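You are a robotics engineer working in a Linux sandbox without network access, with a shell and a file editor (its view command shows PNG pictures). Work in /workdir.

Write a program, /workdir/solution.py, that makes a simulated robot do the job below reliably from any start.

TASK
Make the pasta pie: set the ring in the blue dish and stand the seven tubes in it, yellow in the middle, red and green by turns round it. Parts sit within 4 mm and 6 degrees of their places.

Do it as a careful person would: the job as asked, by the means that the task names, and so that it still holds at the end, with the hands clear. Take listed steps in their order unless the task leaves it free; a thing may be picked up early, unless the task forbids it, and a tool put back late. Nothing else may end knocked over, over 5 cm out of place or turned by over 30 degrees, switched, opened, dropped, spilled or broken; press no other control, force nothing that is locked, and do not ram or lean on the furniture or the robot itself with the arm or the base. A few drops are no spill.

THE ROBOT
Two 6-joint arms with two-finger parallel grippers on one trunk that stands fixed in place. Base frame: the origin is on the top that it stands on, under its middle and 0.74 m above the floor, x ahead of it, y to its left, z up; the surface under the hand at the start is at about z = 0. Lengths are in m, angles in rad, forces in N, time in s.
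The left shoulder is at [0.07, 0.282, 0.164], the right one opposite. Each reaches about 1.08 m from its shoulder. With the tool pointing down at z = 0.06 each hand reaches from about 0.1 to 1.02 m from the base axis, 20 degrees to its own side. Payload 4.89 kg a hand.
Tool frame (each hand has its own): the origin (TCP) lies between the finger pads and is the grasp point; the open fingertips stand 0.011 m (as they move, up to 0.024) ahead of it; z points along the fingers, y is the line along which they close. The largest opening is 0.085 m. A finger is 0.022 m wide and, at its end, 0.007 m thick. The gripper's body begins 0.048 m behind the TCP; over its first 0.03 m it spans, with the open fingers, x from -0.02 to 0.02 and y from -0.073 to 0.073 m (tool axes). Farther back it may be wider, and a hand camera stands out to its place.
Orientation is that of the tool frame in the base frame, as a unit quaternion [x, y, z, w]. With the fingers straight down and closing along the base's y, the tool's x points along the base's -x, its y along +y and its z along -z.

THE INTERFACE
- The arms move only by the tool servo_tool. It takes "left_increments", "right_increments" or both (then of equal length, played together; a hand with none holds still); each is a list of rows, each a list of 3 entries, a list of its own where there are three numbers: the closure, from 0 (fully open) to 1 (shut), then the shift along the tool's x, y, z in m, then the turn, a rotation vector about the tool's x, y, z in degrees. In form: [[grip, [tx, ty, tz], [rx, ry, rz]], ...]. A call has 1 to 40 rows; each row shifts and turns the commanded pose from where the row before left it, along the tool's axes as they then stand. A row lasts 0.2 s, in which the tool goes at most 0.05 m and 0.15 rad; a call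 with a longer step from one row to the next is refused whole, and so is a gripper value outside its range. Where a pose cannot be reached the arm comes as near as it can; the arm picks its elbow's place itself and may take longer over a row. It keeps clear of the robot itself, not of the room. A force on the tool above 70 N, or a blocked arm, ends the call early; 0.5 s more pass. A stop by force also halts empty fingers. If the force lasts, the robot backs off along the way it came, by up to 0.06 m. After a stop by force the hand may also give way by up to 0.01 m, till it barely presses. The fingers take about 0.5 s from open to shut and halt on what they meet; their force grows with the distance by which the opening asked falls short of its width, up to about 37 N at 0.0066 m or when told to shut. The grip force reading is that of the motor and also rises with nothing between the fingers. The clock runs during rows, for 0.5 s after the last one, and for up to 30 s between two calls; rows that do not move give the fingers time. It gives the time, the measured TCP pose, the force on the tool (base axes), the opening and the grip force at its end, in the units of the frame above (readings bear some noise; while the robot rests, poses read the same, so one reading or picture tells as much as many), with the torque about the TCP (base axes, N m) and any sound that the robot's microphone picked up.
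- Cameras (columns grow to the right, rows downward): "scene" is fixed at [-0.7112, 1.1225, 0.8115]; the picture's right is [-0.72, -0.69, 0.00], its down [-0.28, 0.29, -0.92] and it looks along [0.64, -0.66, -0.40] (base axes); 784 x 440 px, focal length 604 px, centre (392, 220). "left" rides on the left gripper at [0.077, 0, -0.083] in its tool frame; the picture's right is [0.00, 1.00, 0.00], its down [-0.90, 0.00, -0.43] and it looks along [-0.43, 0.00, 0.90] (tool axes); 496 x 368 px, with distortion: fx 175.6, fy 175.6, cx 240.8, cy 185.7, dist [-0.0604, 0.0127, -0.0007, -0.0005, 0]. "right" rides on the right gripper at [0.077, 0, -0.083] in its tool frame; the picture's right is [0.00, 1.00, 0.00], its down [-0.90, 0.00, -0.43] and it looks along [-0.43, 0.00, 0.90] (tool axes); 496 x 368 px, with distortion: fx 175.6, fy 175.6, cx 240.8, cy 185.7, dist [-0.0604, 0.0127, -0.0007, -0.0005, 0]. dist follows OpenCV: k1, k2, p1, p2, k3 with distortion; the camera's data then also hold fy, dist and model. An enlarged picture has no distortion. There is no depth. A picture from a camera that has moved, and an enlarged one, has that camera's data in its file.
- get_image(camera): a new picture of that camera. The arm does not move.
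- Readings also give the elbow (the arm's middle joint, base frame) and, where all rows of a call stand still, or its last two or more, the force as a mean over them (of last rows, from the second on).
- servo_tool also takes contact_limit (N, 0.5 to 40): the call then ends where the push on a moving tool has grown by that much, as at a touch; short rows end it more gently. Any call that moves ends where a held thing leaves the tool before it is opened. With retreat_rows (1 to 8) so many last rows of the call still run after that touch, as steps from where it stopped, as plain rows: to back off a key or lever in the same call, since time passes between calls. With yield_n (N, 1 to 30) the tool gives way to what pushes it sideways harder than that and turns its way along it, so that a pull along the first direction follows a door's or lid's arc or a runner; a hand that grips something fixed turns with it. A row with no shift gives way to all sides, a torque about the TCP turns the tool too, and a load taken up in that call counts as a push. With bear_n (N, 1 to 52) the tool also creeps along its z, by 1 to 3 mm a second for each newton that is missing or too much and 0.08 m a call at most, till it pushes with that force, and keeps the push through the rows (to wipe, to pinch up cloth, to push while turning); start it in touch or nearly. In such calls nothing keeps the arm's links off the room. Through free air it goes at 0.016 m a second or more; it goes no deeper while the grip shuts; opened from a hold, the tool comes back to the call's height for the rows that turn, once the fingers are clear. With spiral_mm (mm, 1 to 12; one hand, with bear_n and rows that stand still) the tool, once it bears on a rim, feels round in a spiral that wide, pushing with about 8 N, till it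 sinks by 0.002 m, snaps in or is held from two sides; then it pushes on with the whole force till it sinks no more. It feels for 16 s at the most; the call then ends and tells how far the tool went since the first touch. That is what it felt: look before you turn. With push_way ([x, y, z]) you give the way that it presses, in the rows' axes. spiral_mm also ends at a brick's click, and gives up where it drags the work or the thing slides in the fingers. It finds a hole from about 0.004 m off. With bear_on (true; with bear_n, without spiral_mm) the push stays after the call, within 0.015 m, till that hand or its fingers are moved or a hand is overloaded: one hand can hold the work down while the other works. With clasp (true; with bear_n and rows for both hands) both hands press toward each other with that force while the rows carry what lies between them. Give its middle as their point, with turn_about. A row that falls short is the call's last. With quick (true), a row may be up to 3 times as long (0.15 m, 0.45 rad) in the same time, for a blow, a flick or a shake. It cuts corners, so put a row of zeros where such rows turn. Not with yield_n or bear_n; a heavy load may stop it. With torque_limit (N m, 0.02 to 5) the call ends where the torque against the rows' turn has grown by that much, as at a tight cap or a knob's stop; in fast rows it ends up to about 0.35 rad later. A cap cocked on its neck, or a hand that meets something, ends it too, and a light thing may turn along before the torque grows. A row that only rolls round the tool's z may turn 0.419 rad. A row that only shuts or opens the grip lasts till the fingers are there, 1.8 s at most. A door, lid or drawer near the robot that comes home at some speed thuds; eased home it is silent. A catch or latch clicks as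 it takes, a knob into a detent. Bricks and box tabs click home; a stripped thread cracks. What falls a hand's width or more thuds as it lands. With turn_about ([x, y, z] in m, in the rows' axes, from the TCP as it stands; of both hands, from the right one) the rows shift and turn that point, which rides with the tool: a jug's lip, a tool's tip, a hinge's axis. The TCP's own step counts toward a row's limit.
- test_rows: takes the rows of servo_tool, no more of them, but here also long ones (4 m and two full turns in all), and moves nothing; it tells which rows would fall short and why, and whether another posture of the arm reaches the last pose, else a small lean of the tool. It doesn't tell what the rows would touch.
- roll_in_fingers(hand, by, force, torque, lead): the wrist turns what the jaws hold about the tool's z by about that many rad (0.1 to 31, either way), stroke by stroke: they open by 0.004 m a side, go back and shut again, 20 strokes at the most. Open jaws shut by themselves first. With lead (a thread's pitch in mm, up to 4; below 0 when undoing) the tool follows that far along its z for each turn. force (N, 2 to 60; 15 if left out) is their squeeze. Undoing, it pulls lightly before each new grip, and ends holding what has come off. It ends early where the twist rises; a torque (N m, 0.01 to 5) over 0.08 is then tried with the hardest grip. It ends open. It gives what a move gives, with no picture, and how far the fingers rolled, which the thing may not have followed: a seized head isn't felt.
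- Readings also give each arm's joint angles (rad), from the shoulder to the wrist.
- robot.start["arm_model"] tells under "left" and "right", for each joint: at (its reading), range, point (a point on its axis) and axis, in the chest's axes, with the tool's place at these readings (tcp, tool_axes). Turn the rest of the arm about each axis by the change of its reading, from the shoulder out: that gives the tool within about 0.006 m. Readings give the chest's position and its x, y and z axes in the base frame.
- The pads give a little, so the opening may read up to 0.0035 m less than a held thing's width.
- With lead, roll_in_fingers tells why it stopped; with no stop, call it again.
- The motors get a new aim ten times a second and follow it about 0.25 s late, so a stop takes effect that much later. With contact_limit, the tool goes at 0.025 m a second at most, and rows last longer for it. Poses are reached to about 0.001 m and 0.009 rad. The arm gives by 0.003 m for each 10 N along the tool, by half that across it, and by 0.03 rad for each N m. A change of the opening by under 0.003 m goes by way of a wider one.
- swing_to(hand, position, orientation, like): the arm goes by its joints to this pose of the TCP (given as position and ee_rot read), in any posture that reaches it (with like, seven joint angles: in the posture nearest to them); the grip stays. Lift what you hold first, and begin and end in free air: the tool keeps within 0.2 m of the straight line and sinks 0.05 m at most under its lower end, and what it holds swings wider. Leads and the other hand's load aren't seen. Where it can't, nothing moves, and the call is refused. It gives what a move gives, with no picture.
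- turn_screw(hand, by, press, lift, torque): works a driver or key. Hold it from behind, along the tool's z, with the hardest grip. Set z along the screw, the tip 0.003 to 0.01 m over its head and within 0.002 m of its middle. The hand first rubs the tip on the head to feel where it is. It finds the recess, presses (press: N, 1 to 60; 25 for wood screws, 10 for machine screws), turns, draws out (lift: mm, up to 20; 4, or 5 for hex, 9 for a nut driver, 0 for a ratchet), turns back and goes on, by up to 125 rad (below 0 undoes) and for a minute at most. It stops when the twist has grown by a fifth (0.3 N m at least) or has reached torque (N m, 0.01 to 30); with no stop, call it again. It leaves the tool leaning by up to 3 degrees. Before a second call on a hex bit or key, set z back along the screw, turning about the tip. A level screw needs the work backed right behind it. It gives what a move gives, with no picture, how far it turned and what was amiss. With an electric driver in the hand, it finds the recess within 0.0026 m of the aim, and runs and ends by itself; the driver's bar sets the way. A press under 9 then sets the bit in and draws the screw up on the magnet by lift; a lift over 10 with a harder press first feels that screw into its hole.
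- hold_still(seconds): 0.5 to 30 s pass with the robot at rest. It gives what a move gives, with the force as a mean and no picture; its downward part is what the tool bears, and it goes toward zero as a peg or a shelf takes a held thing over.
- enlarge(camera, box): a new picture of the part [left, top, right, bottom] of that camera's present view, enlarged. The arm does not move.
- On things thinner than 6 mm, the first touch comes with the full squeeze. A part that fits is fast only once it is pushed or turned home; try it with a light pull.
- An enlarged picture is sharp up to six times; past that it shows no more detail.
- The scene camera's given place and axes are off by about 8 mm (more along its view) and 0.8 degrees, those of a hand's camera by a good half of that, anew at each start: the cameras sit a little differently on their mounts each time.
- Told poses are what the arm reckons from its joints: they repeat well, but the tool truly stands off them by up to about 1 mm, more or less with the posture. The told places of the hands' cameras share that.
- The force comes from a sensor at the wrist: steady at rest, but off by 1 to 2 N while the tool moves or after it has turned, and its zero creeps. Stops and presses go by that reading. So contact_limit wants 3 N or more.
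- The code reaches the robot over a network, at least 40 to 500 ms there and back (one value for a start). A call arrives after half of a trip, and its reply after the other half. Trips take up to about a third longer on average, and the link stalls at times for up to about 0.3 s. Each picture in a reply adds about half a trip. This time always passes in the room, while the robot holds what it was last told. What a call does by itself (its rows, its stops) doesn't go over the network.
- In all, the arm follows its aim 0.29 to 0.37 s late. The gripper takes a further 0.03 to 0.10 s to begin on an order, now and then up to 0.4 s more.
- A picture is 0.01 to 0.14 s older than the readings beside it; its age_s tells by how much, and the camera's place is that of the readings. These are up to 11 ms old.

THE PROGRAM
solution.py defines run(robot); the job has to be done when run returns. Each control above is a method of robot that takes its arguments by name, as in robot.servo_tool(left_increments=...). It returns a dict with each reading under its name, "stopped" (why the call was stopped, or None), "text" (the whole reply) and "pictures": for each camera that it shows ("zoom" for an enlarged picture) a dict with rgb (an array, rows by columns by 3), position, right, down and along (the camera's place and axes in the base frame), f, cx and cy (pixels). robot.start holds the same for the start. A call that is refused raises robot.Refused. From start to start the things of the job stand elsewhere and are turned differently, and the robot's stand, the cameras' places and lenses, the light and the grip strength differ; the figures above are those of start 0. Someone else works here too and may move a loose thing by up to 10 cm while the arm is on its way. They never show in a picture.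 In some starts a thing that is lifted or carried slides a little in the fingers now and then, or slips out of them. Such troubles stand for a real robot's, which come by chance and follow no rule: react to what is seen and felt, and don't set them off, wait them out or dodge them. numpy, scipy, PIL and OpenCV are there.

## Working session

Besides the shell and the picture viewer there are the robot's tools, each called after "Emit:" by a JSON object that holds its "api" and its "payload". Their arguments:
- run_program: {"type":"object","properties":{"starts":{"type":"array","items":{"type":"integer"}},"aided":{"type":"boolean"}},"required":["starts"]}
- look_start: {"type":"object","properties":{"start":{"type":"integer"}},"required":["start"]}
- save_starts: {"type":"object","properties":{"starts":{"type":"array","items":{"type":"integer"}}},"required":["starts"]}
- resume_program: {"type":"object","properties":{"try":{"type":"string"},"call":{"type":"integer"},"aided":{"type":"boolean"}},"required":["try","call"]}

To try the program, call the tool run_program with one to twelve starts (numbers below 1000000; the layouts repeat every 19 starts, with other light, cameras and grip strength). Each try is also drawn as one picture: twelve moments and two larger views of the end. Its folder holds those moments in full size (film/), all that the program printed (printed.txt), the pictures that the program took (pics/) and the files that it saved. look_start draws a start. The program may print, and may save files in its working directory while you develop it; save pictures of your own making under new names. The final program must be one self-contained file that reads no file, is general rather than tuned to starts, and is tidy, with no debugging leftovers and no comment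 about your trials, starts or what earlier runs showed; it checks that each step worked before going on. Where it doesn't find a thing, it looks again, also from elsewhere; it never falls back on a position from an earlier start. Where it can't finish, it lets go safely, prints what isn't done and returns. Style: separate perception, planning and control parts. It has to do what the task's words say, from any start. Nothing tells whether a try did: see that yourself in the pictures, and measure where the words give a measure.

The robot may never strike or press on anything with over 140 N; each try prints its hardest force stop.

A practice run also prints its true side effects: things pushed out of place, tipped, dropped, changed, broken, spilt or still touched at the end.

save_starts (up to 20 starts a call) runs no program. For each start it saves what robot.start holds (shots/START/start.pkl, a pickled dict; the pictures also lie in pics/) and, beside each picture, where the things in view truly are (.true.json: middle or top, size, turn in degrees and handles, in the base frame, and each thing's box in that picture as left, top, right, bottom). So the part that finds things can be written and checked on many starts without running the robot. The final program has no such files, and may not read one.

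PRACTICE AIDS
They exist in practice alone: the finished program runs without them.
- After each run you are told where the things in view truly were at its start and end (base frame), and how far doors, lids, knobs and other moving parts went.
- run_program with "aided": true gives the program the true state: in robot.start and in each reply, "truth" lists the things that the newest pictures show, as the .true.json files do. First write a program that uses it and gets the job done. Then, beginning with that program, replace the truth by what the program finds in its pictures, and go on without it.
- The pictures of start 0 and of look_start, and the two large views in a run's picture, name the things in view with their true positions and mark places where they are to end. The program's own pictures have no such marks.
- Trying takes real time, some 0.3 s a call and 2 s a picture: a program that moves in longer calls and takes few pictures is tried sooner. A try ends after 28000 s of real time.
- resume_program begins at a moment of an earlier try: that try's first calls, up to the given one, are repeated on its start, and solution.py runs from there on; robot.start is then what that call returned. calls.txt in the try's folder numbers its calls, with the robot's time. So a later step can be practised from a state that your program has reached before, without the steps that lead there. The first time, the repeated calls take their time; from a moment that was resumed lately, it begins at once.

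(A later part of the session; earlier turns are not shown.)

```bash
cd /workdir/dev && sed -n 380,729p p1_perception.py
```

```text
def table_points(scene, step, margin):
    """A grid over the table, clear of the leaflet and of the robot's feet."""
    points = scene.table + lattice(*(np.arange(margin - half, half - margin, step) for half in TABLE_HALF), [0.0])
    feet = np.array([[0.0, 0.0], [0.06, 0.42], [0.06, -0.42]])
    free = level_gap(points[:, None], feet).min(1) > 0.04 + margin
    return points[free & clear_of_leaflet(points, scene.leaflet, margin)]


def find_dish(views):
    spokes = heading(round_about(24))
    rim, beyond = spokes * (DISH_RADIUS - 0.004) + UP * DISH_HEIGHT, spokes * (DISH_RADIUS + 0.008) + UP * DISH_HEIGHT

    def score(trials):
        return mean_seen(np.hstack([view.sample("blue", laid_out(trials, rim))
                                    - view.sample("blue", laid_out(trials, beyond)) for view in views]), least=24)

    rough, _ = best_of(score, lattice(np.arange(0.08, 0.65, 0.008), np.arange(-0.5, 0.5, 0.008), [0.0]))
    foot, value = climb(score, rough, [0.008, 0.008, 0.0])
    return foot if value > 0.15 else None


def find_boards(views, scene):
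    def outline(inset):
        (x, y), shares = BOARD_HALF[:2] - inset, np.linspace(-0.75, 0.75, 4)
        top = [2 * BOARD_HALF[2]]
        return np.vstack([lattice([-x, x], shares * BOARD_HALF[1], top), lattice(shares * BOARD_HALF[0], [-y, y], top)])

    spots = table_points(scene, 0.012, 0.04)
    patches = spots[:, None] + lattice([-0.03, 0, 0.03], [-0.03, 0, 0.03], [2 * BOARD_HALF[2]])
    spots = spots[mean_seen(np.hstack([view.sample("pale", patches) for view in views])) > 0.2]
    boards = []
    while len(spots) and len(boards) < BOARD_COUNT:
        trials = np.vstack([spots + UP * yaw for yaw in np.arange(0, 90, 10) * DEG])
        rough, _ = best_of(bright_outline(views, outline(0.012), outline(-0.012)), trials)
        fine = bright_outline(views, outline(0.003), outline(-0.003))
        (x, y, yaw), value = max((climb(fine, rough + UP * quarter, [0.015, 0.015, 12 * DEG], 8)
                                  for quarter in (0, np.pi / 2)), key=lambda fit: fit[1])
        if value < 0.5:
            break
        boards.append(make_pose([x, y, BOARD_HALF[2]], turn(yaw * UP)))
        spots = spots[level_gap(spots, [x, y]) > 0.11]
    return boards


def find_ring(views, scene):
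    """Rough place of the ring, from its dark wall; its lean and its clasp are left open."""
    spokes = heading(round_about(24))

    def score(trials):
        """For rows of the centre's x, y and z and the axis's x and y."""
        axes = unit(np.c_[trials[:, 3:], np.ones(len(trials))])[:, None]
        outward = unit(spokes - axes * (axes * spokes).sum(-1, keepdims=True))
        wall, darker = trials[:, None, :3] + outward * RING_RADIUS, []
        for view in views:
            sight = view.position - wall
            breadth = np.abs((sight * outward).sum(-1) / (sight * axes).sum(-1)) * RING_HEIGHT
            beside = outward * (0.007 + breadth / 2)[..., None]
            around = np.minimum(view.sample("log red", wall + beside), view.sample("log red", wall - beside))
            darker.append(np.clip(2 * (around - view.sample("log red", wall)), -0.5, 1)
                          - 0.7 * view.sample("blue", wall))
        return mean_seen(np.array(darker), axis=0).mean(-1)

    spots, fits = table_points(scene, 0.009, 0.04), []
    for lean in (np.zeros(3), *heading(round_about(6)) * 0.35):
        height = RING_HEIGHT / 2 + RING_RADIUS * np.linalg.norm(lean)
        rough, _ = best_of(score, np.c_[spots + UP * height, np.tile(lean[:2], (len(spots), 1))])
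        fits.append(climb(score, rough, [0.01, 0.01, 0.01, 0.25, 0.25], 8))
        if fits[-1][1] > 0.36:
            break
    best, value = max(fits, key=lambda fit: fit[1])
    return ring_at(np.r_[best[:2], max(best[2] + 0.004, RING_HEIGHT / 2)]) if value > 0.25 else None


# --- Tubes --------------------------------------------------------------------

def tube_samples():
    """Sample points of a tube as seen by a camera: its side, rim, filling and surround.

    Their coordinates run toward the camera, across the tube, along it, and along its picture.
    """
    def arc(angles, radius, along, outward=0.0):
        return [(radius * np.cos(a), (radius + outward) * np.sin(a), along, -outward * np.cos(a)) for a in angles]

    half, lengthwise = TUBE_LENGTH / 2, np.linspace(-0.0205, 0.0205, 5)
    front = np.arcsin(np.linspace(-0.84, 0.84, 5))
    side = sum((arc(front, TUBE_RADIUS, along) for along in lengthwise), [])
    rim = arc(round_about(8), (TUBE_RADIUS + FILLING_RADIUS) / 2, half)
    filling = arc(round_about(8), FILLING_RADIUS - 0.003, half)
    surround = (arc(front, TUBE_RADIUS, -half, 0.0025) + arc(front + np.pi, TUBE_RADIUS, half, 0.0025)
                + sum((arc([-np.pi / 2, np.pi / 2], TUBE_RADIUS, along, 0.0025) for along in lengthwise), []))
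    return [np.array(part) for part in (side, rim, filling, surround)]


TUBE_SAMPLES = tube_samples()


def tube_axes(trials):
    return heading(trials[..., 3]) * np.sin(trials[..., 4:5]) + UP * np.cos(trials[..., 4:5])


def grain_along(view, points, axes):
    """How well the grain of the picture runs along these axes at these points: 1 along, 0 across."""
    x, y = np.moveaxis(unit(view.project(points + axes[:, None] * 0.001) - view.project(points)), -1, 0)
    return (1 + view.sample("grain cos", points) * (x * x - y * y) + view.sample("grain sin", points) * 2 * x * y) / 2


def tube_score(views, colour, doubt=0.25):
    """A score for rows of (x, y, z, bearing, tilt): the overlap of such a tube with its colour, and with its ribs.

    The greater the doubt, the more of the tube has to be in sight for a high score.
    """
    def score(trials):
        centres, axes = trials[:, :3], tube_axes(trials)
        shared, joint = 0.0, doubt
        for view in views:
            sight = unit(view.position - centres)
            end_on = (sight * axes).sum(-1)
            along = axes * np.where(end_on < 0, -1, 1)[:, None]
            across = unit(np.cross(along, sight))
            frames = np.stack([np.cross(across, along), across, along, np.cross(sight, across)], 1)
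            side, rim, filling, surround = (centres[:, None] + part @ frames for part in TUBE_SAMPLES)
            ribbed = grain_along(view, side, axes) if "grain cos" in view.layers else 1.0
            for coloured, area in ((view.sample(colour, side) * ribbed, np.sqrt(np.maximum(1 - end_on ** 2, 0))),
                                   (view.sample(colour, rim), 0.14 * np.abs(end_on))):
                shared = shared + area * np.nan_to_num(coloured).mean(-1)
                joint = joint + area * (~np.isnan(coloured)).mean(-1)
            wrong = view.sample(colour, filling) + 0.5 * (1 - view.sample("pale", filling)) * np.abs(axes[:, 2:])
            joint = joint + 0.35 * np.abs(end_on) * np.nan_to_num(wrong).mean(-1)
            joint = joint + 0.5 * np.nan_to_num(view.sample(colour, surround)).mean(-1)
        return shared / joint
    return score


def floors_at(scene, point):
    """The heights at which a thing at this point may rest: on the table, on a board or, where in doubt, on either."""
    beyond = [np.max(np.abs(within(board, point)[:2]) - BOARD_HALF[:2]) for board in scene.boards]
    edge = min(beyond) if len(beyond) == BOARD_COUNT else 0.0
    return [floor for floor, possible in ((0.0, edge > -0.005), (2 * BOARD_HALF[2], edge < 0.005)) if possible]


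def fit_tube(views, scene, colour, near):
    """The standing or lying tube that best explains a patch of colour, and its score."""
    around = near + lattice([-0.03, 0, 0.03], [-0.03, 0, 0.03], [0])
    views = [view for view in views if not np.isnan(view.sample("pale", around)).all()]
    if not views:
        return None, 0.0
    score, offsets, fits = tube_score(views, colour), np.arange(-0.03, 0.031, 0.006), []
    for floor in (0.0, 2 * BOARD_HALF[2]):
        for height, bearings, tilt in ((TUBE_LENGTH / 2, [0], 0), (TUBE_RADIUS, round_about(6) / 2, np.pi / 2)):
            rough, _ = best_of(score, lattice(near[0] + offsets, near[1] + offsets, [floor + height], bearings, [tilt]))
            best, value = climb(score, rough, [0.006, 0.006, 0, tilt / 4, 0], 5)
            fits.append((best, value if floor in floors_at(scene, best[:3]) else 0.6 * value))
    best, value = max(fits, key=lambda fit: fit[1])
    return Tube(colour, best[:3], tube_axes(best)), value


def sauce_outline(scene):
    """Points round the sauce, and round the place of the ring, whose wall mirrors it."""
    spokes = heading(round_about(24))
    return scene.dish + UP * DISH_FLOOR + np.vstack([spokes * DISH_RADIUS, spokes * RING_RADIUS + UP * RING_HEIGHT])


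def find_tubes(views, scene, wanted, known=()):
    """Tubes outside the dish, other than the known ones, that lie where `wanted` holds; the surest first."""
    taken = [*scene.in_dish, *known]
    views = [view.without([sauce_outline(scene)], ["red"]).without([tube.surface(0.004) for tube in taken], COLOURS)
             for view in views]
    found = []
    for colour in COLOURS:
        tried = []
        for _ in range(10):
            patches = [(area, point) for view in views for area, point in view.blobs(colour, 0.022, 1.5e-4)
                       if wanted(point) and all(level_gap(point, other) > 0.015 for other in tried)]
            if not patches:
                break
            point = max(patches, key=lambda patch: patch[0])[1]
            tube, value = fit_tube(views, scene, colour, point)
            if (value > 0.33 and not in_the_dish(scene, tube.centre)
                    and all(np.linalg.norm(tube.centre - other.centre) > 0.024 for other in taken)):
                found.append((value, tube))
                taken.append(tube)
                views = [view.without([tube.surface(0.003)], COLOURS) for view in views]
            else:
                tried.append(point)
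    return [tube for _, tube in sorted(found, key=lambda entry: -entry[0])]


def find_sauce_hue(views, scene):
    """The hue in which a camera shows the sauce, from its views of the empty dish."""
    offsets = np.linspace(-0.022, 0.022, 9)
    return np.nanmedian([view.sample("hue", scene.dish + lattice(offsets, offsets, [DISH_FLOOR])) for view in views])


def against_sauce(view, scene, sauce_hue):
    """A close view of the dish made fit to tell tubes from sauce: they are more orange, and their ribs give a grain."""
    def blurred(layer, sigma):
        return cv2.GaussianBlur(layer, (0, 0), sigma)

    layers = view.layers
    hue = blurred(layers["hue"].clip(-5, 30), 1.5)
    orange = ramp(hue - sauce_hue, 0.6, 2.2) * ramp(hue, 24, 20) * ramp(layers["saturation"], 0.2, 0.3)
    down, right = np.gradient(layers["log red"] - blurred(layers["log red"], 3))
    strength = down ** 2 + right ** 2 + 1e-6
    return view.with_layers({"red": np.where(view.covered_by([sauce_outline(scene)]), orange, layers["red"]),
                             "grain cos": blurred((down ** 2 - right ** 2) / strength, 3),
                             "grain sin": blurred(-2 * down * right / strength, 3)})


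def fit_fallen(views, scene, colour):
    """The tube of this colour, at any height and slant over the dish, that best fits the views, and its score."""
    score, offsets, fits = tube_score(views, colour, len(views) / 2), np.arange(-0.048, 0.049, 0.008), []
    slants = (([0], 0), (round_about(8), 50), (round_about(6) / 2, 90))
    for height in DISH_FLOOR + np.linspace(TUBE_RADIUS, 1.5 * TUBE_LENGTH, 6):
        trials = np.vstack([lattice(scene.dish[0] + offsets, scene.dish[1] + offsets, [height], bearings, [tilt * DEG])
                            for bearings, tilt in slants])
        fits.append(climb(score, best_of(score, trials)[0], [0.006, 0.006, 0.008, 0.4, 0.5]))
    best, value = climb(score, max(fits, key=lambda fit: fit[1])[0], [0.003, 0.003, 0.005, 0.2, 0.25])
    if best[2] < DISH_FLOOR + TUBE_RADIUS + 0.003:
        best[[2, 4]] = DISH_FLOOR + TUBE_RADIUS, np.pi / 2
        best, value = climb(score, best, [0.003, 0.003, 0.0, 0.15, 0.0])
    return Tube(colour, best[:3], tube_axes(best)), value


def unexplained(view, colour, known):
    """A view in which a colour only counts where these tubes do not account for it, nor for its absence."""
    layer = view.layers[colour]
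    alike, others = (view.covered_by([tube.surface(0.002) for tube in known if (tube.colour == colour) == same])
                     for same in (True, False))
    return view.with_layers({colour: np.where(alike | (others & (layer < 0.8)), np.float32(np.nan), layer)})


def find_fallen(views, scene, sauce_hue):
    """Tubes that lie or lean in the dish, or on the tubes that stand in it."""
    views, fallen = [against_sauce(view, scene, sauce_hue) for view in views], []
    while len(scene.in_dish + fallen) < len(RECIPE):
        fits = []
        for colour in COLOURS:
            bare = [unexplained(view, colour, scene.loose + scene.in_dish + fallen) for view in views]
            if any(in_the_dish(scene, point) for view in bare for _, point in view.blobs(colour, 0.045, 2.5e-4)):
                fits.append(fit_fallen(bare, scene, colour))
        fits = [fit for fit in fits if fit[1] > 0.29 and in_the_dish(scene, fit[0].centre)]
        if not fits:
            break
        fallen.append(max(fits, key=lambda fit: fit[1])[0])
    return fallen


# --- Keeping the scene up to date ---------------------------------------------

def in_the_dish(scene, point):
    return level_gap(point, scene.dish) < DISH_RADIUS


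def all_tubes_found(scene):
    return len(scene.loose + scene.in_dish) >= len(RECIPE)


def ring_is_in_dish(scene):
    return scene.ring is not None and level_gap(scene.ring.centre, scene.dish) < 0.008


def read_table(views, scene, dish_leeway, dish_only):
    """Read the scene, all but the contents of the dish, from wide views. Returns whether everything was found.

    Wide views place the dish only roughly, so it keeps its place unless they show it off by more than the leeway.
    """
    scene.leaflet = find_leaflet(views)
    views = without_leaflet(views, scene.leaflet)
    dish = find_dish(views)
    if dish is not None and (scene.dish is None or level_gap(dish, scene.dish) > dish_leeway):
        move_dish(scene, dish)
    if scene.dish is None:
        return False
    if scene.table is None:
        scene.table = find_table(views, scene.dish)
    if dish_only:
        return dish is not None
    scene.boards = find_boards(views, scene)
    if not ring_is_in_dish(scene):
        scene.ring = find_ring(views, scene)
    scene.loose = find_tubes(views, scene, lambda point: (np.abs(point - scene.table)[:2] < TABLE_HALF + 0.02).all())
    return dish is not None and scene.ring is not None and all_tubes_found(scene)


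def read_near(views, scene, near, reach=0.075):
    """Read the loose tubes round a point anew from close views. Returns whether all were where they had been."""
    views = without_leaflet(views, scene.leaflet)
    seen = [tube for tube in find_standing(views, scene, near, reach + 0.03) if not in_the_dish(scene, tube.centre)]
    farther = [tube for tube in scene.loose if level_gap(tube.centre, near) > reach]
    seen += find_tubes(views, scene, lambda point: level_gap(point, near) < reach, seen + farther)

    def has_match(tube, others):
        return any(other.colour == tube.colour and level_gap(other.centre, tube.centre) < 0.02 for other in others)

    def in_sight(tube):
        return any(np.isnan(view.sample("pale", tube.surface())).mean() < 0.25 for view in views)

    before = scene.loose
    scene.loose = seen + [tube for tube in before
                          if not has_match(tube, seen) and (tube in farther or not in_sight(tube))]
    return len(before) == len(scene.loose) and all(has_match(tube, before) for tube in seen)


def ring_round_tubes(views, seated):
    """The ring in the dish, of which tubes hide a part: seated, unless it clearly stands proud; None if it is gone."""
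    flat, flat_share = fit_rim(views, seated, 0.004, (1, 1, 0, 0, 0, 0))
    free, free_share = fit_rim(views, seated, 0.006, (1, 1, 1, 1, 1, 0))
    if free and free_share > flat_share + 0.1 and free.centre[2] > seated.centre[2] + 0.003:
        return with_clasp(views, free)
    return with_clasp(views, flat or seated) if flat_share > 0.18 else None


def read_pie(views, scene, sauce_hue):
    """Read what the dish holds from close views."""
    scene.in_dish = find_standing(views, scene, scene.dish, DISH_RADIUS)
    scene.in_dish += find_fallen(views, scene, sauce_hue)
    collar = np.vstack([heading(round_about(12)) * 0.016 - UP * depth for depth in (0.0, 0.014)])
    views = [view.without([tube.top + collar for tube in scene.in_dish]) for view in views]
    seated = Ring(make_pose(scene.dish + UP * DISH_FLOOR))
    if not ring_is_in_dish(scene):
        scene.ring = fit_ring(views, scene, seated.centre, 0.006) or scene.ring
    elif scene.in_dish:
        scene.ring = ring_round_tubes(views, seated)
    else:
        scene.ring = fit_ring(views, scene, seated.centre, 0.006)


def move_dish(scene, foot):
    if scene.dish is not None:
        shift = make_pose(foot - scene.dish)
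        scene.in_dish = [tube.moved(shift) for tube in scene.in_dish]
        if ring_is_in_dish(scene):
            scene.ring = scene.ring.moved(shift)
    scene.dish = foot


def remember(scene, thing):
    if isinstance(thing, Ring):
        scene.ring = thing
    else:
        scene.loose.append(thing)


def forget(scene, thing):
    scene.loose = [tube for tube in scene.loose if tube is not thing]
    scene.in_dish = [tube for tube in scene.in_dish if tube is not thing]
    if thing is scene.ring:
        scene.ring = None
```

Emit:
{"api": "run_program", "payload": {"starts": [300,301,302,303,304,305,306,307,308,309,310,311]}}

```text
start 300: the program ran to its end; ended at 650 s after 357 calls; force stops 0; side effects: none; picture: runs/028_start300/film.png
truly, at the start (base frame, m): baking ring middle [0.268, 0.293, 0.017], turned -133.0 degrees; filled pasta tube middle [0.559, -0.304, 0.024], turned 170.0 degrees; filled pasta tube middle [0.238, 0.134, 0.034], turned -105.0 degrees; filled pasta tube middle [0.438, 0.028, 0.024], turned -44.0 degrees; filled pasta tube middle [0.325, -0.264, 0.034], turned 151.0 degrees; filled pasta tube middle [0.242, -0.104, 0.024], turned 176.0 degrees; filled pasta tube middle [0.405, -0.347, 0.024], turned -98.0 degrees; filled pasta tube middle [0.454, -0.269, 0.024], turned -143.0 degrees; leaflet middle [0.61, 0.018, 0.133], turned -80.0 degrees; floured board middle [0.314, 0.095, 0.005], turned -82.0 degrees; iron pie dish middle [0.355, -0.089, 0.009], turned -90.0 degrees; floured board middle [0.308, -0.234, 0.005], turned -94.0 degrees
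truly, at the end (base frame, m): baking ring middle [0.353, -0.095, 0.025], turned -111.0 degrees; filled pasta tube middle [0.355, -0.089, 0.032], turned 153.0 degrees; filled pasta tube middle [0.383, -0.104, 0.032], turned -95.0 degrees; filled pasta tube middle [0.381, -0.073, 0.032], turned -54.0 degrees; filled pasta tube middle [0.328, -0.105, 0.032], turned 162.0 degrees; filled pasta tube middle [0.355, -0.118, 0.032], turned 116.0 degrees; filled pasta tube middle [0.355, -0.058, 0.032], turned -92.0 degrees; filled pasta tube middle [0.329, -0.073, 0.032], turned -113.0 degrees; floured board middle [0.308, -0.234, 0.005], turned -94.0 degrees; iron pie dish middle [0.355, -0.089, 0.009], turned -90.0 degrees; floured board middle [0.314, 0.095, 0.005], turned -82.0 degrees; leaflet middle [0.61, 0.018, 0.133], turned -80.0 degrees
Looking again: the fingers do not hold what they should
The pasta pie is made.

start 301: the program ran to its end; ended at 1312 s after 820 calls; force stops 0; side effects: none; picture: runs/028_start301/film.png
truly, at the start (base frame, m): baking ring middle [0.425, 0.347, 0.017], turned -171.0 degrees; filled pasta tube middle [0.458, -0.323, 0.015], turned 98.0 degrees; filled pasta tube middle [0.189, 0.178, 0.024], turned 76.0 degrees; filled pasta tube middle [0.404, 0.071, 0.015], turned 9.0 degrees; filled pasta tube middle [0.305, -0.187, 0.034], turned 63.0 degrees; filled pasta tube middle [0.43, -0.176, 0.015], turned 100.0 degrees; leaflet middle [0.569, -0.03, 0.133], turned -91.0 degrees; floured board middle [0.34, -0.238, 0.005], turned -74.0 degrees; iron pie dish middle [0.305, -0.039, 0.009], turned -90.0 degrees; floured board middle [0.346, 0.162, 0.005], turned -80.0 degrees
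truly, at the end (base frame, m): baking ring middle [0.304, -0.045, 0.025], turned -110.0 degrees; filled pasta tube middle [0.208, 0.121, 0.024], turned 57.0 degrees; filled pasta tube middle [0.305, -0.008, 0.032], turned 3.0 degrees; filled pasta tube middle [0.305, -0.071, 0.032], turned -36.0 degrees; filled pasta tube middle [0.333, -0.056, 0.032], turned 52.0 degrees; filled pasta tube middle [0.278, -0.024, 0.032], turned 31.0 degrees; filled pasta tube middle [0.279, -0.055, 0.032], turned 15.0 degrees; filled pasta tube middle [0.332, -0.023, 0.032], turned 34.0 degrees; floured board middle [0.34, -0.238, 0.005], turned -74.0 degrees; floured board middle [0.346, 0.162, 0.005], turned -80.0 degrees; leaflet middle [0.569, -0.03, 0.133], turned -91.0 degrees
Looking again: the thing is not where it was
Looking again: the fingers do not hold what they should
Looking again: the missing tubes are not to be had
Looking again: the missing tubes are not to be had
Looking again: the missing tubes are not to be had
Looking again: the missing tubes are not to be had
Looking again: the missing tubes are not to be had
Looking again: the missing tubes are not to be had
Looking again: the missing tubes are not to be had
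Looking again: the missing tubes are not to be had
Not done: yellow tubes not in place: 1

start 302: the program ran to its end; ended at 547 s after 357 calls; force stops 0; side effects: none; picture: runs/028_start302/film.png
truly, at the start (base frame, m): baking ring middle [0.289, 0.282, 0.017], turned -106.0 degrees; filled pasta tube middle [0.491, -0.344, 0.024], turned -173.0 degrees; filled pasta tube middle [0.364, 0.109, 0.034], turned -92.0 degrees; filled pasta tube middle [0.455, -0.123, 0.024], turned -30.0 degrees; filled pasta tube middle [0.344, -0.203, 0.034], turned 76.0 degrees; filled pasta tube middle [0.394, 0.056, 0.034], turned -128.0 degrees; filled pasta tube middle [0.459, -0.22, 0.024], turned -67.0 degrees; filled pasta tube middle [0.179, -0.232, 0.024], turned 167.0 degrees; leaflet middle [0.609, -0.061, 0.133], turned -86.0 degrees; floured board middle [0.355, -0.264, 0.005], turned -90.0 degrees; floured board middle [0.397, 0.076, 0.005], turned -92.0 degrees; iron pie dish middle [0.355, -0.089, 0.009], turned -90.0 degrees
truly, at the end (base frame, m): baking ring middle [0.353, -0.095, 0.025], turned -110.0 degrees; filled pasta tube middle [0.355, -0.089, 0.032], turned -128.0 degrees; filled pasta tube middle [0.382, -0.105, 0.032], turned -132.0 degrees; filled pasta tube middle [0.328, -0.072, 0.032], turned 24.0 degrees; filled pasta tube middle [0.356, -0.059, 0.032], turned 97.0 degrees; filled pasta tube middle [0.381, -0.074, 0.032], turned -138.0 degrees; filled pasta tube middle [0.327, -0.104, 0.032], turned -49.0 degrees; filled pasta tube middle [0.355, -0.119, 0.032], turned -178.0 degrees; floured board middle [0.355, -0.264, 0.005], turned -90.0 degrees; leaflet middle [0.609, -0.061, 0.133], turned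 -86.0 degrees; iron pie dish middle [0.355, -0.089, 0.009], turned -90.0 degrees; floured board middle [0.397, 0.076, 0.005], turned -92.0 degrees
The pasta pie is made.

start 303: the program ran to its end; ended at 717 s after 379 calls; force stops 0; side effects: none; picture: runs/028_start303/film.png
truly, at the start (base frame, m): baking ring middle [0.261, 0.346, 0.017], turned -45.0 degrees; filled pasta tube middle [0.478, -0.201, 0.015], turned -92.0 degrees; filled pasta tube middle [0.235, 0.092, 0.024], turned -32.0 degrees; filled pasta tube middle [0.428, 0.102, 0.034], turned -94.0 degrees; filled pasta tube middle [0.333, -0.16, 0.034], turned -94.0 degrees; filled pasta tube middle [0.351, 0.081, 0.034], turned -67.0 degrees; filled pasta tube middle [0.403, -0.165, 0.034], turned -94.0 degrees; filled pasta tube middle [0.227, -0.202, 0.024], turned 44.0 degrees; leaflet middle [0.604, -0.06, 0.133], turned -88.0 degrees; floured board middle [0.365, -0.194, 0.005], turned -94.0 degrees; iron pie dish middle [0.355, -0.039, 0.009], turned -90.0 degrees; floured board middle [0.395, 0.136, 0.005], turned -94.0 degrees
truly, at the end (base frame, m): baking ring middle [0.354, -0.044, 0.025], turned -110.0 degrees; filled pasta tube middle [0.355, -0.038, 0.032], turned -149.0 degrees; filled pasta tube middle [0.329, -0.054, 0.032], turned -61.0 degrees; filled pasta tube middle [0.383, -0.023, 0.032], turned -104.0 degrees; filled pasta tube middle [0.383, -0.054, 0.032], turned -104.0 degrees; filled pasta tube middle [0.327, -0.023, 0.032], turned -27.0 degrees; filled pasta tube middle [0.355, -0.007, 0.032], turned -89.0 degrees; filled pasta tube middle [0.356, -0.069, 0.032], turned -18.0 degrees; floured board middle [0.365, -0.194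, 0.005], turned -94.0 degrees; floured board middle [0.395, 0.136, 0.005], turned -94.0 degrees; leaflet middle [0.604, -0.06, 0.133], turned -88.0 degrees; iron pie dish middle [0.355, -0.039, 0.009], turned -90.0 degrees
Looking again: the thing does not sit in the fingers as it should
The pasta pie is made.

start 304: the program ran to its end; ended at 534 s after 322 calls; force stops 0; side effects: none; picture: runs/028_start304/film.png
truly, at the start (base frame, m): baking ring middle [0.314, 0.337, 0.017], turned -62.0 degrees; filled pasta tube middle [0.432, -0.274, 0.034], turned 38.0 degrees; filled pasta tube middle [0.426, 0.208, 0.024], turned -54.0 degrees; filled pasta tube middle [0.436, 0.087, 0.024], turned 171.0 degrees; filled pasta tube middle [0.265, -0.26, 0.024], turned -78.0 degrees; filled pasta tube middle [0.297, 0.064, 0.034], turned -177.0 degrees; filled pasta tube middle [0.409, -0.206, 0.034], turned 39.0 degrees; filled pasta tube middle [0.289, -0.362, 0.024], turned 166.0 degrees; leaflet middle [0.64, -0.119, 0.133], turned -87.0 degrees; floured board middle [0.413, -0.237, 0.005], turned -84.0 degrees; floured board middle [0.315, 0.076, 0.005], turned -88.0 degrees; iron pie dish middle [0.355, -0.089, 0.009], turned -90.0 degrees
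truly, at the end (base frame, m): baking ring middle [0.353, -0.095, 0.025], turned -108.0 degrees; filled pasta tube middle [0.355, -0.089, 0.032], turned 64.0 degrees; filled pasta tube middle [0.383, -0.105, 0.032], turned -108.0 degrees; filled pasta tube middle [0.381, -0.073, 0.032], turned 161.0 degrees; filled pasta tube middle [0.328, -0.105, 0.032], turned -65.0 degrees; filled pasta tube middle [0.327, -0.075, 0.032], turned -122.0 degrees; filled pasta tube middle [0.355, -0.059, 0.032], turned 44.0 degrees; filled pasta tube middle [0.355, -0.121, 0.032], turned -118.0 degrees; floured board middle [0.413, -0.237, 0.005], turned -84.0 degrees; leaflet middle [0.64, -0.119, 0.133], turned -87.0 degrees; iron pie dish middle [0.355, -0.089, 0.009], turned -90.0 degrees; floured board middle [0.315, 0.076, 0.005], turned -88.0 degrees
The pasta pie is made.

start 305: the program ran to its end; ended at 455 s after 311 calls; force stops 0; side effects: none; picture: runs/028_start305/film.png
truly, at the start (base frame, m): baking ring middle [0.351, 0.245, 0.017], turned 79.0 degrees; filled pasta tube middle [0.401, -0.389, 0.024], turned -48.0 degrees; filled pasta tube middle [0.317, 0.097, 0.034], turned 46.0 degrees; filled pasta tube middle [0.433, 0.02, 0.024], turned 158.0 degrees; filled pasta tube middle [0.345, -0.286, 0.034], turned 121.0 degrees; filled pasta tube middle [0.244, 0.067, 0.034], turned 171.0 degrees; filled pasta tube middle [0.498, -0.29, 0.024], turned 175.0 degrees; filled pasta tube middle [0.441, -0.333, 0.024], turned -2.0 degrees; leaflet middle [0.622, -0.023, 0.133], turned -83.0 degrees; floured board middle [0.307, 0.081, 0.005], turned -90.0 degrees; floured board middle [0.332, -0.255, 0.005], turned -97.0 degrees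; iron pie dish middle [0.355, -0.089, 0.009], turned -90.0 degrees
truly, at the end (base frame, m): baking ring middle [0.353, -0.094, 0.025], turned -109.0 degrees; filled pasta tube middle [0.355, -0.089, 0.032], turned -4.0 degrees; filled pasta tube middle [0.381, -0.104, 0.032], turned -3.0 degrees; filled pasta tube middle [0.382, -0.073, 0.032], turned 148.0 degrees; filled pasta tube middle [0.328, -0.105, 0.032], turned 154.0 degrees; filled pasta tube middle [0.327, -0.073, 0.032], turned 141.0 degrees; filled pasta tube middle [0.355, -0.058, 0.032], turned 165.0 degrees; filled pasta tube middle [0.355, -0.12, 0.032], turned 58.0 degrees; floured board middle [0.332, -0.255, 0.005], turned -97.0 degrees; iron pie dish middle [0.355, -0.089, 0.009], turned -90.0 degrees; leaflet middle [0.622, -0.023, 0.133], turned -83.0 degrees; floured board middle [0.307, 0.081, 0.005], turned -90.0 degrees
The pasta pie is made.

start 306: the program ran to its end; ended at 648 s after 395 calls; force stops 0; side effects: none; picture: runs/028_start306/film.png
truly, at the start (base frame, m): baking ring middle [0.418, 0.327, 0.017], turned -89.0 degrees; filled pasta tube middle [0.275, -0.258, 0.034], turned 72.0 degrees; filled pasta tube middle [0.234, 0.134, 0.024], turned 122.0 degrees; filled pasta tube middle [0.409, -0.013, 0.015], turned -5.0 degrees; filled pasta tube middle [0.21, -0.12, 0.024], turned -93.0 degrees; filled pasta tube middle [0.224, -0.053, 0.024], turned 124.0 degrees; filled pasta tube middle [0.438, -0.214, 0.024], turned 58.0 degrees; filled pasta tube middle [0.211, -0.318, 0.034], turned -80.0 degrees; leaflet middle [0.619, 0.007, 0.133], turned -79.0 degrees; floured board middle [0.381, 0.111, 0.005], turned -101.0 degrees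; iron pie dish middle [0.355, -0.089, 0.009], turned -90.0 degrees; floured board middle [0.24, -0.281, 0.005], turned -80.0 degrees
truly, at the end (base frame, m): baking ring middle [0.353, -0.094, 0.025], turned -110.0 degrees; filled pasta tube middle [0.355, -0.088, 0.032], turned 123.0 degrees; filled pasta tube middle [0.355, -0.058, 0.032], turned 53.0 degrees; filled pasta tube middle [0.355, -0.119, 0.032], turned 112.0 degrees; filled pasta tube middle [0.382, -0.104, 0.032], turned -104.0 degrees; filled pasta tube middle [0.381, -0.073, 0.032], turned 145.0 degrees; filled pasta tube middle [0.328, -0.104, 0.032], turned 71.0 degrees; filled pasta tube middle [0.329, -0.074, 0.032], turned 0.0 degrees; floured board middle [0.381, 0.111, 0.005], turned -101.0 degrees; floured board middle [0.24, -0.281, 0.005], turned -80.0 degrees; iron pie dish middle [0.355, -0.089, 0.009], turned -90.0 degrees; leaflet middle [0.619, 0.007, 0.133], turned -79.0 degrees
Looking again: the fingers do not hold what they should
The pasta pie is made.

start 307: the program ran to its end; ended at 561 s after 449 calls; force stops 0; side effects: none; picture: runs/028_start307/film.png
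truly, at the start (base frame, m): baking ring middle [0.304, 0.29, 0.017], turned -44.0 degrees; filled pasta tube middle [0.26, -0.341, 0.024], turned 78.0 degrees; filled pasta tube middle [0.263, 0.161, 0.034], turned 81.0 degrees; filled pasta tube middle [0.351, -0.028, 0.024], turned 108.0 degrees; filled pasta tube middle [0.2, -0.225, 0.034], turned -98.0 degrees; filled pasta tube middle [0.137, -0.098, 0.024], turned 95.0 degrees; filled pasta tube middle [0.264, -0.215, 0.024], turned -50.0 degrees; filled pasta tube middle [0.179, -0.331, 0.034], turned 159.0 degrees; leaflet middle [0.522, -0.084, 0.133], turned -83.0 degrees; iron pie dish middle [0.255, -0.089, 0.009], turned -90.0 degrees; floured board middle [0.275, 0.108, 0.005], turned -98.0 degrees
truly, at the end (base frame, m): baking ring middle [0.252, -0.095, 0.025], turned -109.0 degrees; filled pasta tube middle [0.255, -0.091, 0.032], turned 98.0 degrees; filled pasta tube middle [0.229, -0.106, 0.032], turned 56.0 degrees; filled pasta tube middle [0.282, -0.073, 0.032], turned 103.0 degrees; filled pasta tube middle [0.255, -0.058, 0.032], turned -87.0 degrees; filled pasta tube middle [0.228, -0.074, 0.032], turned 111.0 degrees; filled pasta tube middle [0.283, -0.104, 0.032], turned -76.0 degrees; filled pasta tube middle [0.255, -0.121, 0.032], turned -161.0 degrees; leaflet middle [0.522, -0.084, 0.133], turned -83.0 degrees; floured board middle [0.275, 0.108, 0.005], turned -98.0 degrees
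Looking again: the fingers do not hold what they should
The pasta pie is made.

start 308: the program ran to its end; ended at 641 s after 379 calls; force stops 0; side effects: none; picture: runs/028_start308/film.png
truly, at the start (base frame, m): baking ring middle [0.216, 0.276, 0.017], turned -121.0 degrees; filled pasta tube middle [0.515, -0.303, 0.024], turned 150.0 degrees; filled pasta tube middle [0.152, -0.008, 0.024], turned -80.0 degrees; filled pasta tube middle [0.405, -0.015, 0.015], turned -171.0 degrees; filled pasta tube middle [0.325, -0.171, 0.015], turned 15.0 degrees; filled pasta tube middle [0.219, -0.086, 0.024], turned 111.0 degrees; filled pasta tube middle [0.456, -0.166, 0.024], turned 121.0 degrees; filled pasta tube middle [0.244, -0.224, 0.024], turned 113.0 degrees; leaflet middle [0.605, -0.046, 0.133], turned -95.0 degrees; floured board middle [0.38, 0.094, 0.005], turned -82.0 degrees; floured board middle [0.355, -0.264, 0.005], turned -90.0 degrees; iron pie dish middle [0.355, -0.089, 0.009], turned -90.0 degrees
truly, at the end (base frame, m): baking ring middle [0.353, -0.093, 0.025], turned -111.0 degrees; filled pasta tube middle [0.354, -0.089, 0.032], turned -94.0 degrees; filled pasta tube middle [0.381, -0.104, 0.032], turned -105.0 degrees; filled pasta tube middle [0.353, -0.12, 0.032], turned -133.0 degrees; filled pasta tube middle [0.327, -0.103, 0.032], turned -178.0 degrees; filled pasta tube middle [0.381, -0.073, 0.032], turned 131.0 degrees; filled pasta tube middle [0.355, -0.057, 0.032], turned 126.0 degrees; filled pasta tube middle [0.328, -0.073, 0.032], turned -178.0 degrees; floured board middle [0.355, -0.264, 0.005], turned -90.0 degrees; leaflet middle [0.605, -0.046, 0.133], turned -95.0 degrees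; floured board middle [0.38, 0.094, 0.005], turned -82.0 degrees; iron pie dish middle [0.355, -0.089, 0.009], turned -90.0 degrees
The pasta pie is made.

start 309: the program ran to its end; ended at 738 s after 355 calls; force stops 0; side effects: none; picture: runs/028_start309/film.png
truly, at the start (base frame, m): baking ring middle [0.178, 0.287, 0.017], turned 61.0 degrees; filled pasta tube middle [0.368, -0.322, 0.034], turned 30.0 degrees; filled pasta tube middle [0.249, 0.096, 0.024], turned -62.0 degrees; filled pasta tube middle [0.387, 0.153, 0.034], turned 138.0 degrees; filled pasta tube middle [0.219, -0.034, 0.024], turned -176.0 degrees; filled pasta tube middle [0.391, 0.053, 0.034], turned -162.0 degrees; filled pasta tube middle [0.356, -0.193, 0.015], turned 177.0 degrees; filled pasta tube middle [0.223, -0.202, 0.024], turned -170.0 degrees; leaflet middle [0.621, -0.161, 0.133], turned -92.0 degrees; floured board middle [0.372, 0.104, 0.005], turned -77.0 degrees; iron pie dish middle [0.355, -0.089, 0.009], turned -90.0 degrees; floured board middle [0.328, -0.279, 0.005], turned -99.0 degrees
truly, at the end (base frame, m): baking ring middle [0.353, -0.094, 0.025], turned -109.0 degrees; filled pasta tube middle [0.355, -0.088, 0.032], turned 64.0 degrees; filled pasta tube middle [0.382, -0.104, 0.032], turned -52.0 degrees; filled pasta tube middle [0.327, -0.073, 0.032], turned 123.0 degrees; filled pasta tube middle [0.355, -0.057, 0.032], turned 129.0 degrees; filled pasta tube middle [0.381, -0.073, 0.032], turned -178.0 degrees; filled pasta tube middle [0.329, -0.104, 0.032], turned -122.0 degrees; filled pasta tube middle [0.355, -0.119, 0.032], turned 130.0 degrees; leaflet middle [0.621, -0.161, 0.133], turned -92.0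 degrees; floured board middle [0.328, -0.28, 0.005], turned -99.0 degrees; floured board middle [0.372, 0.104, 0.005], turned -77.0 degrees; iron pie dish middle [0.355, -0.089, 0.009], turned -90.0 degrees
The pasta pie is made.

start 310: the program ran to its end; ended at 601 s after 382 calls; force stops 0; side effects: none; picture: runs/028_start310/film.png
truly, at the start (base frame, m): baking ring middle [0.348, 0.313, 0.017], turned 24.0 degrees; filled pasta tube middle [0.424, -0.395, 0.024], turned 157.0 degrees; filled pasta tube middle [0.171, -0.012, 0.024], turned 52.0 degrees; filled pasta tube middle [0.379, 0.054, 0.034], turned -167.0 degrees; filled pasta tube middle [0.244, -0.217, 0.015], turned -91.0 degrees; filled pasta tube middle [0.25, -0.11, 0.024], turned 116.0 degrees; filled pasta tube middle [0.421, -0.184, 0.034], turned -168.0 degrees; filled pasta tube middle [0.184, -0.248, 0.024], turned 98.0 degrees; leaflet middle [0.605, -0.037, 0.133], turned -83.0 degrees; floured board middle [0.377, 0.099, 0.005], turned -110.0 degrees; floured board middle [0.367, -0.241, 0.005], turned -83.0 degrees; iron pie dish middle [0.355, -0.089, 0.009], turned -90.0 degrees
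truly, at the end (base frame, m): baking ring middle [0.353, -0.094, 0.025], turned -109.0 degrees; filled pasta tube middle [0.355, -0.089, 0.032], turned -162.0 degrees; filled pasta tube middle [0.383, -0.104, 0.032], turned 43.0 degrees; filled pasta tube middle [0.382, -0.072, 0.032], turned -177.0 degrees; filled pasta tube middle [0.328, -0.105, 0.032], turned 41.0 degrees; filled pasta tube middle [0.327, -0.073, 0.032], turned 141.0 degrees; filled pasta tube middle [0.355, -0.057, 0.032], turned -163.0 degrees; filled pasta tube middle [0.355, -0.119, 0.032], turned 116.0 degrees; floured board middle [0.367, -0.241, 0.005], turned -83.0 degrees; leaflet middle [0.605, -0.037, 0.133], turned -83.0 degrees; floured board middle [0.377, 0.099, 0.005], turned -110.0 degrees; iron pie dish middle [0.355, -0.089, 0.009], turned -90.0 degrees
Looking again: the fingers do not hold what they should
The pasta pie is made.

start 311: the program ran to its end; ended at 661 s after 348 calls; force stops 0; side effects: none; picture: runs/028_start311/film.png
truly, at the start (base frame, m): filled pasta tube middle [0.312, -0.298, 0.034], turned 59.0 degrees; filled pasta tube middle [0.147, -0.007, 0.024], turned -6.0 degrees; filled pasta tube middle [0.364, 0.038, 0.034], turned 80.0 degrees; filled pasta tube middle [0.166, -0.306, 0.015], turned 118.0 degrees; filled pasta tube middle [0.19, -0.066, 0.024], turned -166.0 degrees; filled pasta tube middle [0.291, -0.229, 0.034], turned -87.0 degrees; filled pasta tube middle [0.432, -0.426, 0.024], turned -78.0 degrees; leaflet middle [0.586, -0.051, 0.133], turned -79.0 degrees; floured board middle [0.362, 0.083, 0.005], turned -86.0 degrees; iron pie dish middle [0.355, -0.089, 0.009], turned -90.0 degrees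; floured board middle [0.256, -0.258, 0.005], turned -69.0 degrees
truly, at the end (base frame, m): baking ring middle [0.353, -0.093, 0.025], turned -109.0 degrees; filled pasta tube middle [0.355, -0.089, 0.032], turned 73.0 degrees; filled pasta tube middle [0.382, -0.104, 0.032], turned 19.0 degrees; filled pasta tube middle [0.381, -0.073, 0.032], turned 64.0 degrees; filled pasta tube middle [0.329, -0.105, 0.032], turned 161.0 degrees; filled pasta tube middle [0.327, -0.074, 0.032], turned -96.0 degrees; filled pasta tube middle [0.355, -0.057, 0.032], turned -112.0 degrees; filled pasta tube middle [0.355, -0.12, 0.032], turned -1.0 degrees; leaflet middle [0.586, -0.051, 0.133], turned -79.0 degrees; floured board middle [0.256, -0.258, 0.005], turned -69.0 degrees; iron pie dish middle [0.355, -0.089, 0.009], turned -90.0 degrees; floured board middle [0.362, 0.083, 0.005], turned -86.0 degrees
The pasta pie is made.
```

View /workdir/runs/028_start301/film.png

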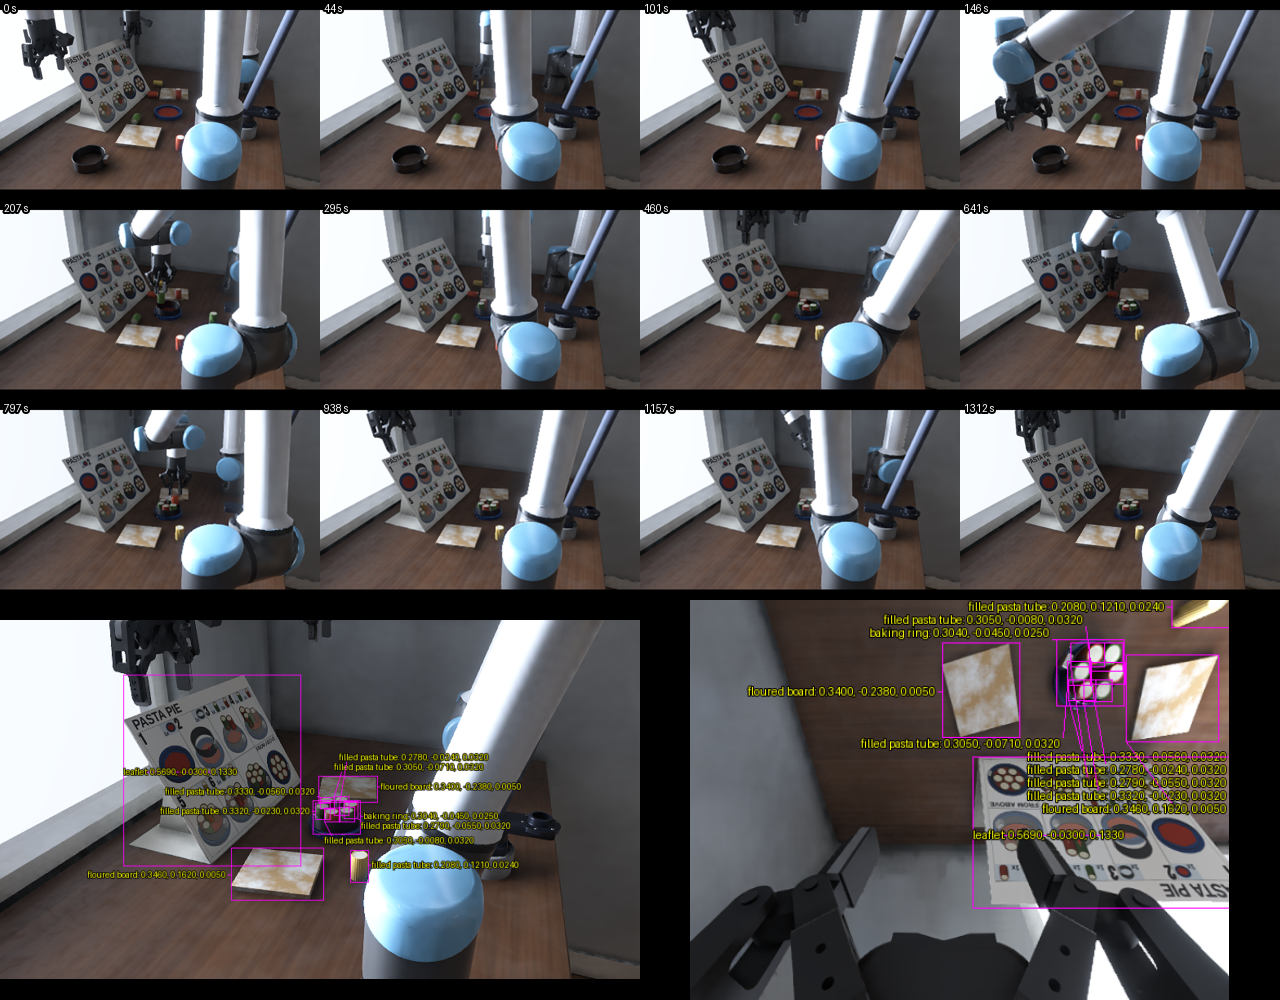

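```bash
cd /workdir/runs/028_start301; ls; cat printed.txt; wc -l calls.txt; awk '{print $1,$2,$3,$4,$5,$6,$7,$8}' calls.txt | cut -c1-120 | sed -n 330,460p; ls pics | tail -5; cat /workdir/dev/mz.py
```

```text
calls.txt
film
film.png
pics
printed.txt
solution.py
Looking again: the thing is not where it was
Looking again: the fingers do not hold what they should
Looking again: the missing tubes are not to be had
Looking again: the missing tubes are not to be had
Looking again: the missing tubes are not to be had
Looking again: the missing tubes are not to be had
Looking again: the missing tubes are not to be had
Looking again: the missing tubes are not to be had
Looking again: the missing tubes are not to be had
Looking again: the missing tubes are not to be had
Not done: yellow tubes not in place: 1
820 calls.txt
330 571.2 s servo_tool    
331 571.4 s test_rows    
332 573.9 s servo_tool    
333 574.0 s enlarge    
334 574.2 s enlarge    
335 575.8 s servo_tool    
336 578.6 s servo_tool    
337 580.2 s servo_tool    
338 582.7 s servo_tool    
339 586.7 s servo_tool    
340 587.9 s servo_tool    
341 589.6 s servo_tool    
342 589.8 s test_rows    
343 593.0 s servo_tool    
344 593.1 s enlarge    
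345 593.4 s test_rows    
346 594.8 s servo_tool    
347 594.9 s enlarge    
348 595.5 s test_rows    
349 600.1 s servo_tool    
350 600.2 s enlarge    
351 600.5 s test_rows    
352 608.3 s servo_tool    
353 608.4 s enlarge    
354 611.1 s test_rows    
355 617.5 s servo_tool    
356 618.7 s test_rows    
357 625.3 s servo_tool    
358 625.4 s enlarge    
359 626.5 s test_rows    
360 631.2 s servo_tool    
361 632.5 s servo_tool    
362 635.6 s servo_tool    
363 638.4 s servo_tool    
364 639.8 s servo_tool    
365 641.2 s servo_tool    
366 643.0 s servo_tool    
367 643.1 s test_rows    
368 645.9 s servo_tool    
369 646.1 s enlarge    
370 646.5 s test_rows    
371 647.9 s servo_tool    
372 648.0 s enlarge    
373 648.6 s test_rows    
374 653.2 s servo_tool    
375 653.3 s enlarge    
376 653.5 s test_rows    
377 661.3 s servo_tool    
378 661.5 s enlarge    
379 662.2 s test_rows    
380 667.5 s servo_tool    
381 667.6 s enlarge    
382 667.8 s enlarge    
383 668.0 s test_rows    
384 671.0 s servo_tool    
385 671.1 s enlarge    
386 671.3 s enlarge    
387 671.5 s test_rows    
388 674.9 s servo_tool    
389 675.0 s enlarge    
390 675.2 s enlarge    
391 675.5 s test_rows    
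392 678.9 s servo_tool    
393 679.0 s enlarge    
394 679.2 s enlarge    
395 680.7 s test_rows    
396 683.3 s servo_tool    
397 683.5 s test_rows    
398 686.5 s servo_tool    
399 686.6 s enlarge    
400 686.8 s enlarge    
401 687.0 s test_rows    
402 691.8 s servo_tool    
403 692.0 s test_rows    
404 696.2 s servo_tool    
405 696.3 s enlarge    
406 696.5 s enlarge    
407 698.5 s test_rows    
408 703.7 s servo_tool    
409 703.9 s enlarge    
410 704.0 s enlarge    
411 704.3 s test_rows    
412 706.7 s servo_tool    
413 706.8 s test_rows    
414 709.8 s servo_tool    
415 710.0 s enlarge    
416 710.1 s enlarge    
417 715.6 s test_rows    
418 723.9 s servo_tool    
419 724.0 s enlarge    
420 725.3 s test_rows    
421 726.5 s servo_tool    
422 727.9 s servo_tool    
423 732.3 s servo_tool    
424 735.1 s servo_tool    
425 737.1 s servo_tool    
426 739.5 s servo_tool    
427 744.2 s test_rows    
428 751.0 s servo_tool    
429 755.2 s servo_tool    
430 758.3 s servo_tool    
431 759.7 s servo_tool    
432 761.5 s servo_tool    
433 764.0 s test_rows    
434 772.8 s servo_tool    
435 774.4 s servo_tool    
436 774.5 s enlarge    
437 775.6 s test_rows    
438 776.8 s servo_tool    
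439 778.2 s servo_tool    
440 781.2 s servo_tool    
441 784.0 s servo_tool    
442 786.1 s servo_tool    
443 788.5 s servo_tool    
444 788.8 s test_rows    
445 790.4 s servo_tool    
446 790.5 s enlarge    
447 790.7 s enlarge    
448 792.2 s servo_tool    
449 794.8 s servo_tool    
450 796.8 s servo_tool    
451 799.2 s servo_tool    
452 803.0 s servo_tool    
453 804.4 s servo_tool    
454 806.2 s servo_tool    
455 806.4 s test_rows    
456 809.8 s servo_tool    
457 809.9 s enlarge    
458 810.1 s test_rows    
459 811.5 s servo_tool    
460 811.6 s enlarge    
869_zoom.png
874_zoom.json
874_zoom.png
875_zoom.json
875_zoom.png
import sys,glob,cv2,numpy as np
ims=[]
for a in sys.argv[1:]:
    r,ks=a.split(':'); F=sorted(glob.glob('/workdir/runs/%s/pics/*zoom.png'%r),key=lambda f:int(f.split('/')[-1].split('_')[0]))
    for k in ks.split(','):
        im=cv2.resize(cv2.imread(F[int(k)-1 if int(k)>0 else int(k)]),(330,245)); cv2.putText(im,r[9:]+':'+k,(4,16),0,.55,(0,255,255),2); ims.append(im)
while len(ims)%4: ims.append(ims[0]*0)
cv2.imwrite('/workdir/dev/mz.png',np.vstack([np.hstack(ims[i:i+4]) for i in range(0,len(ims),4)]))
```

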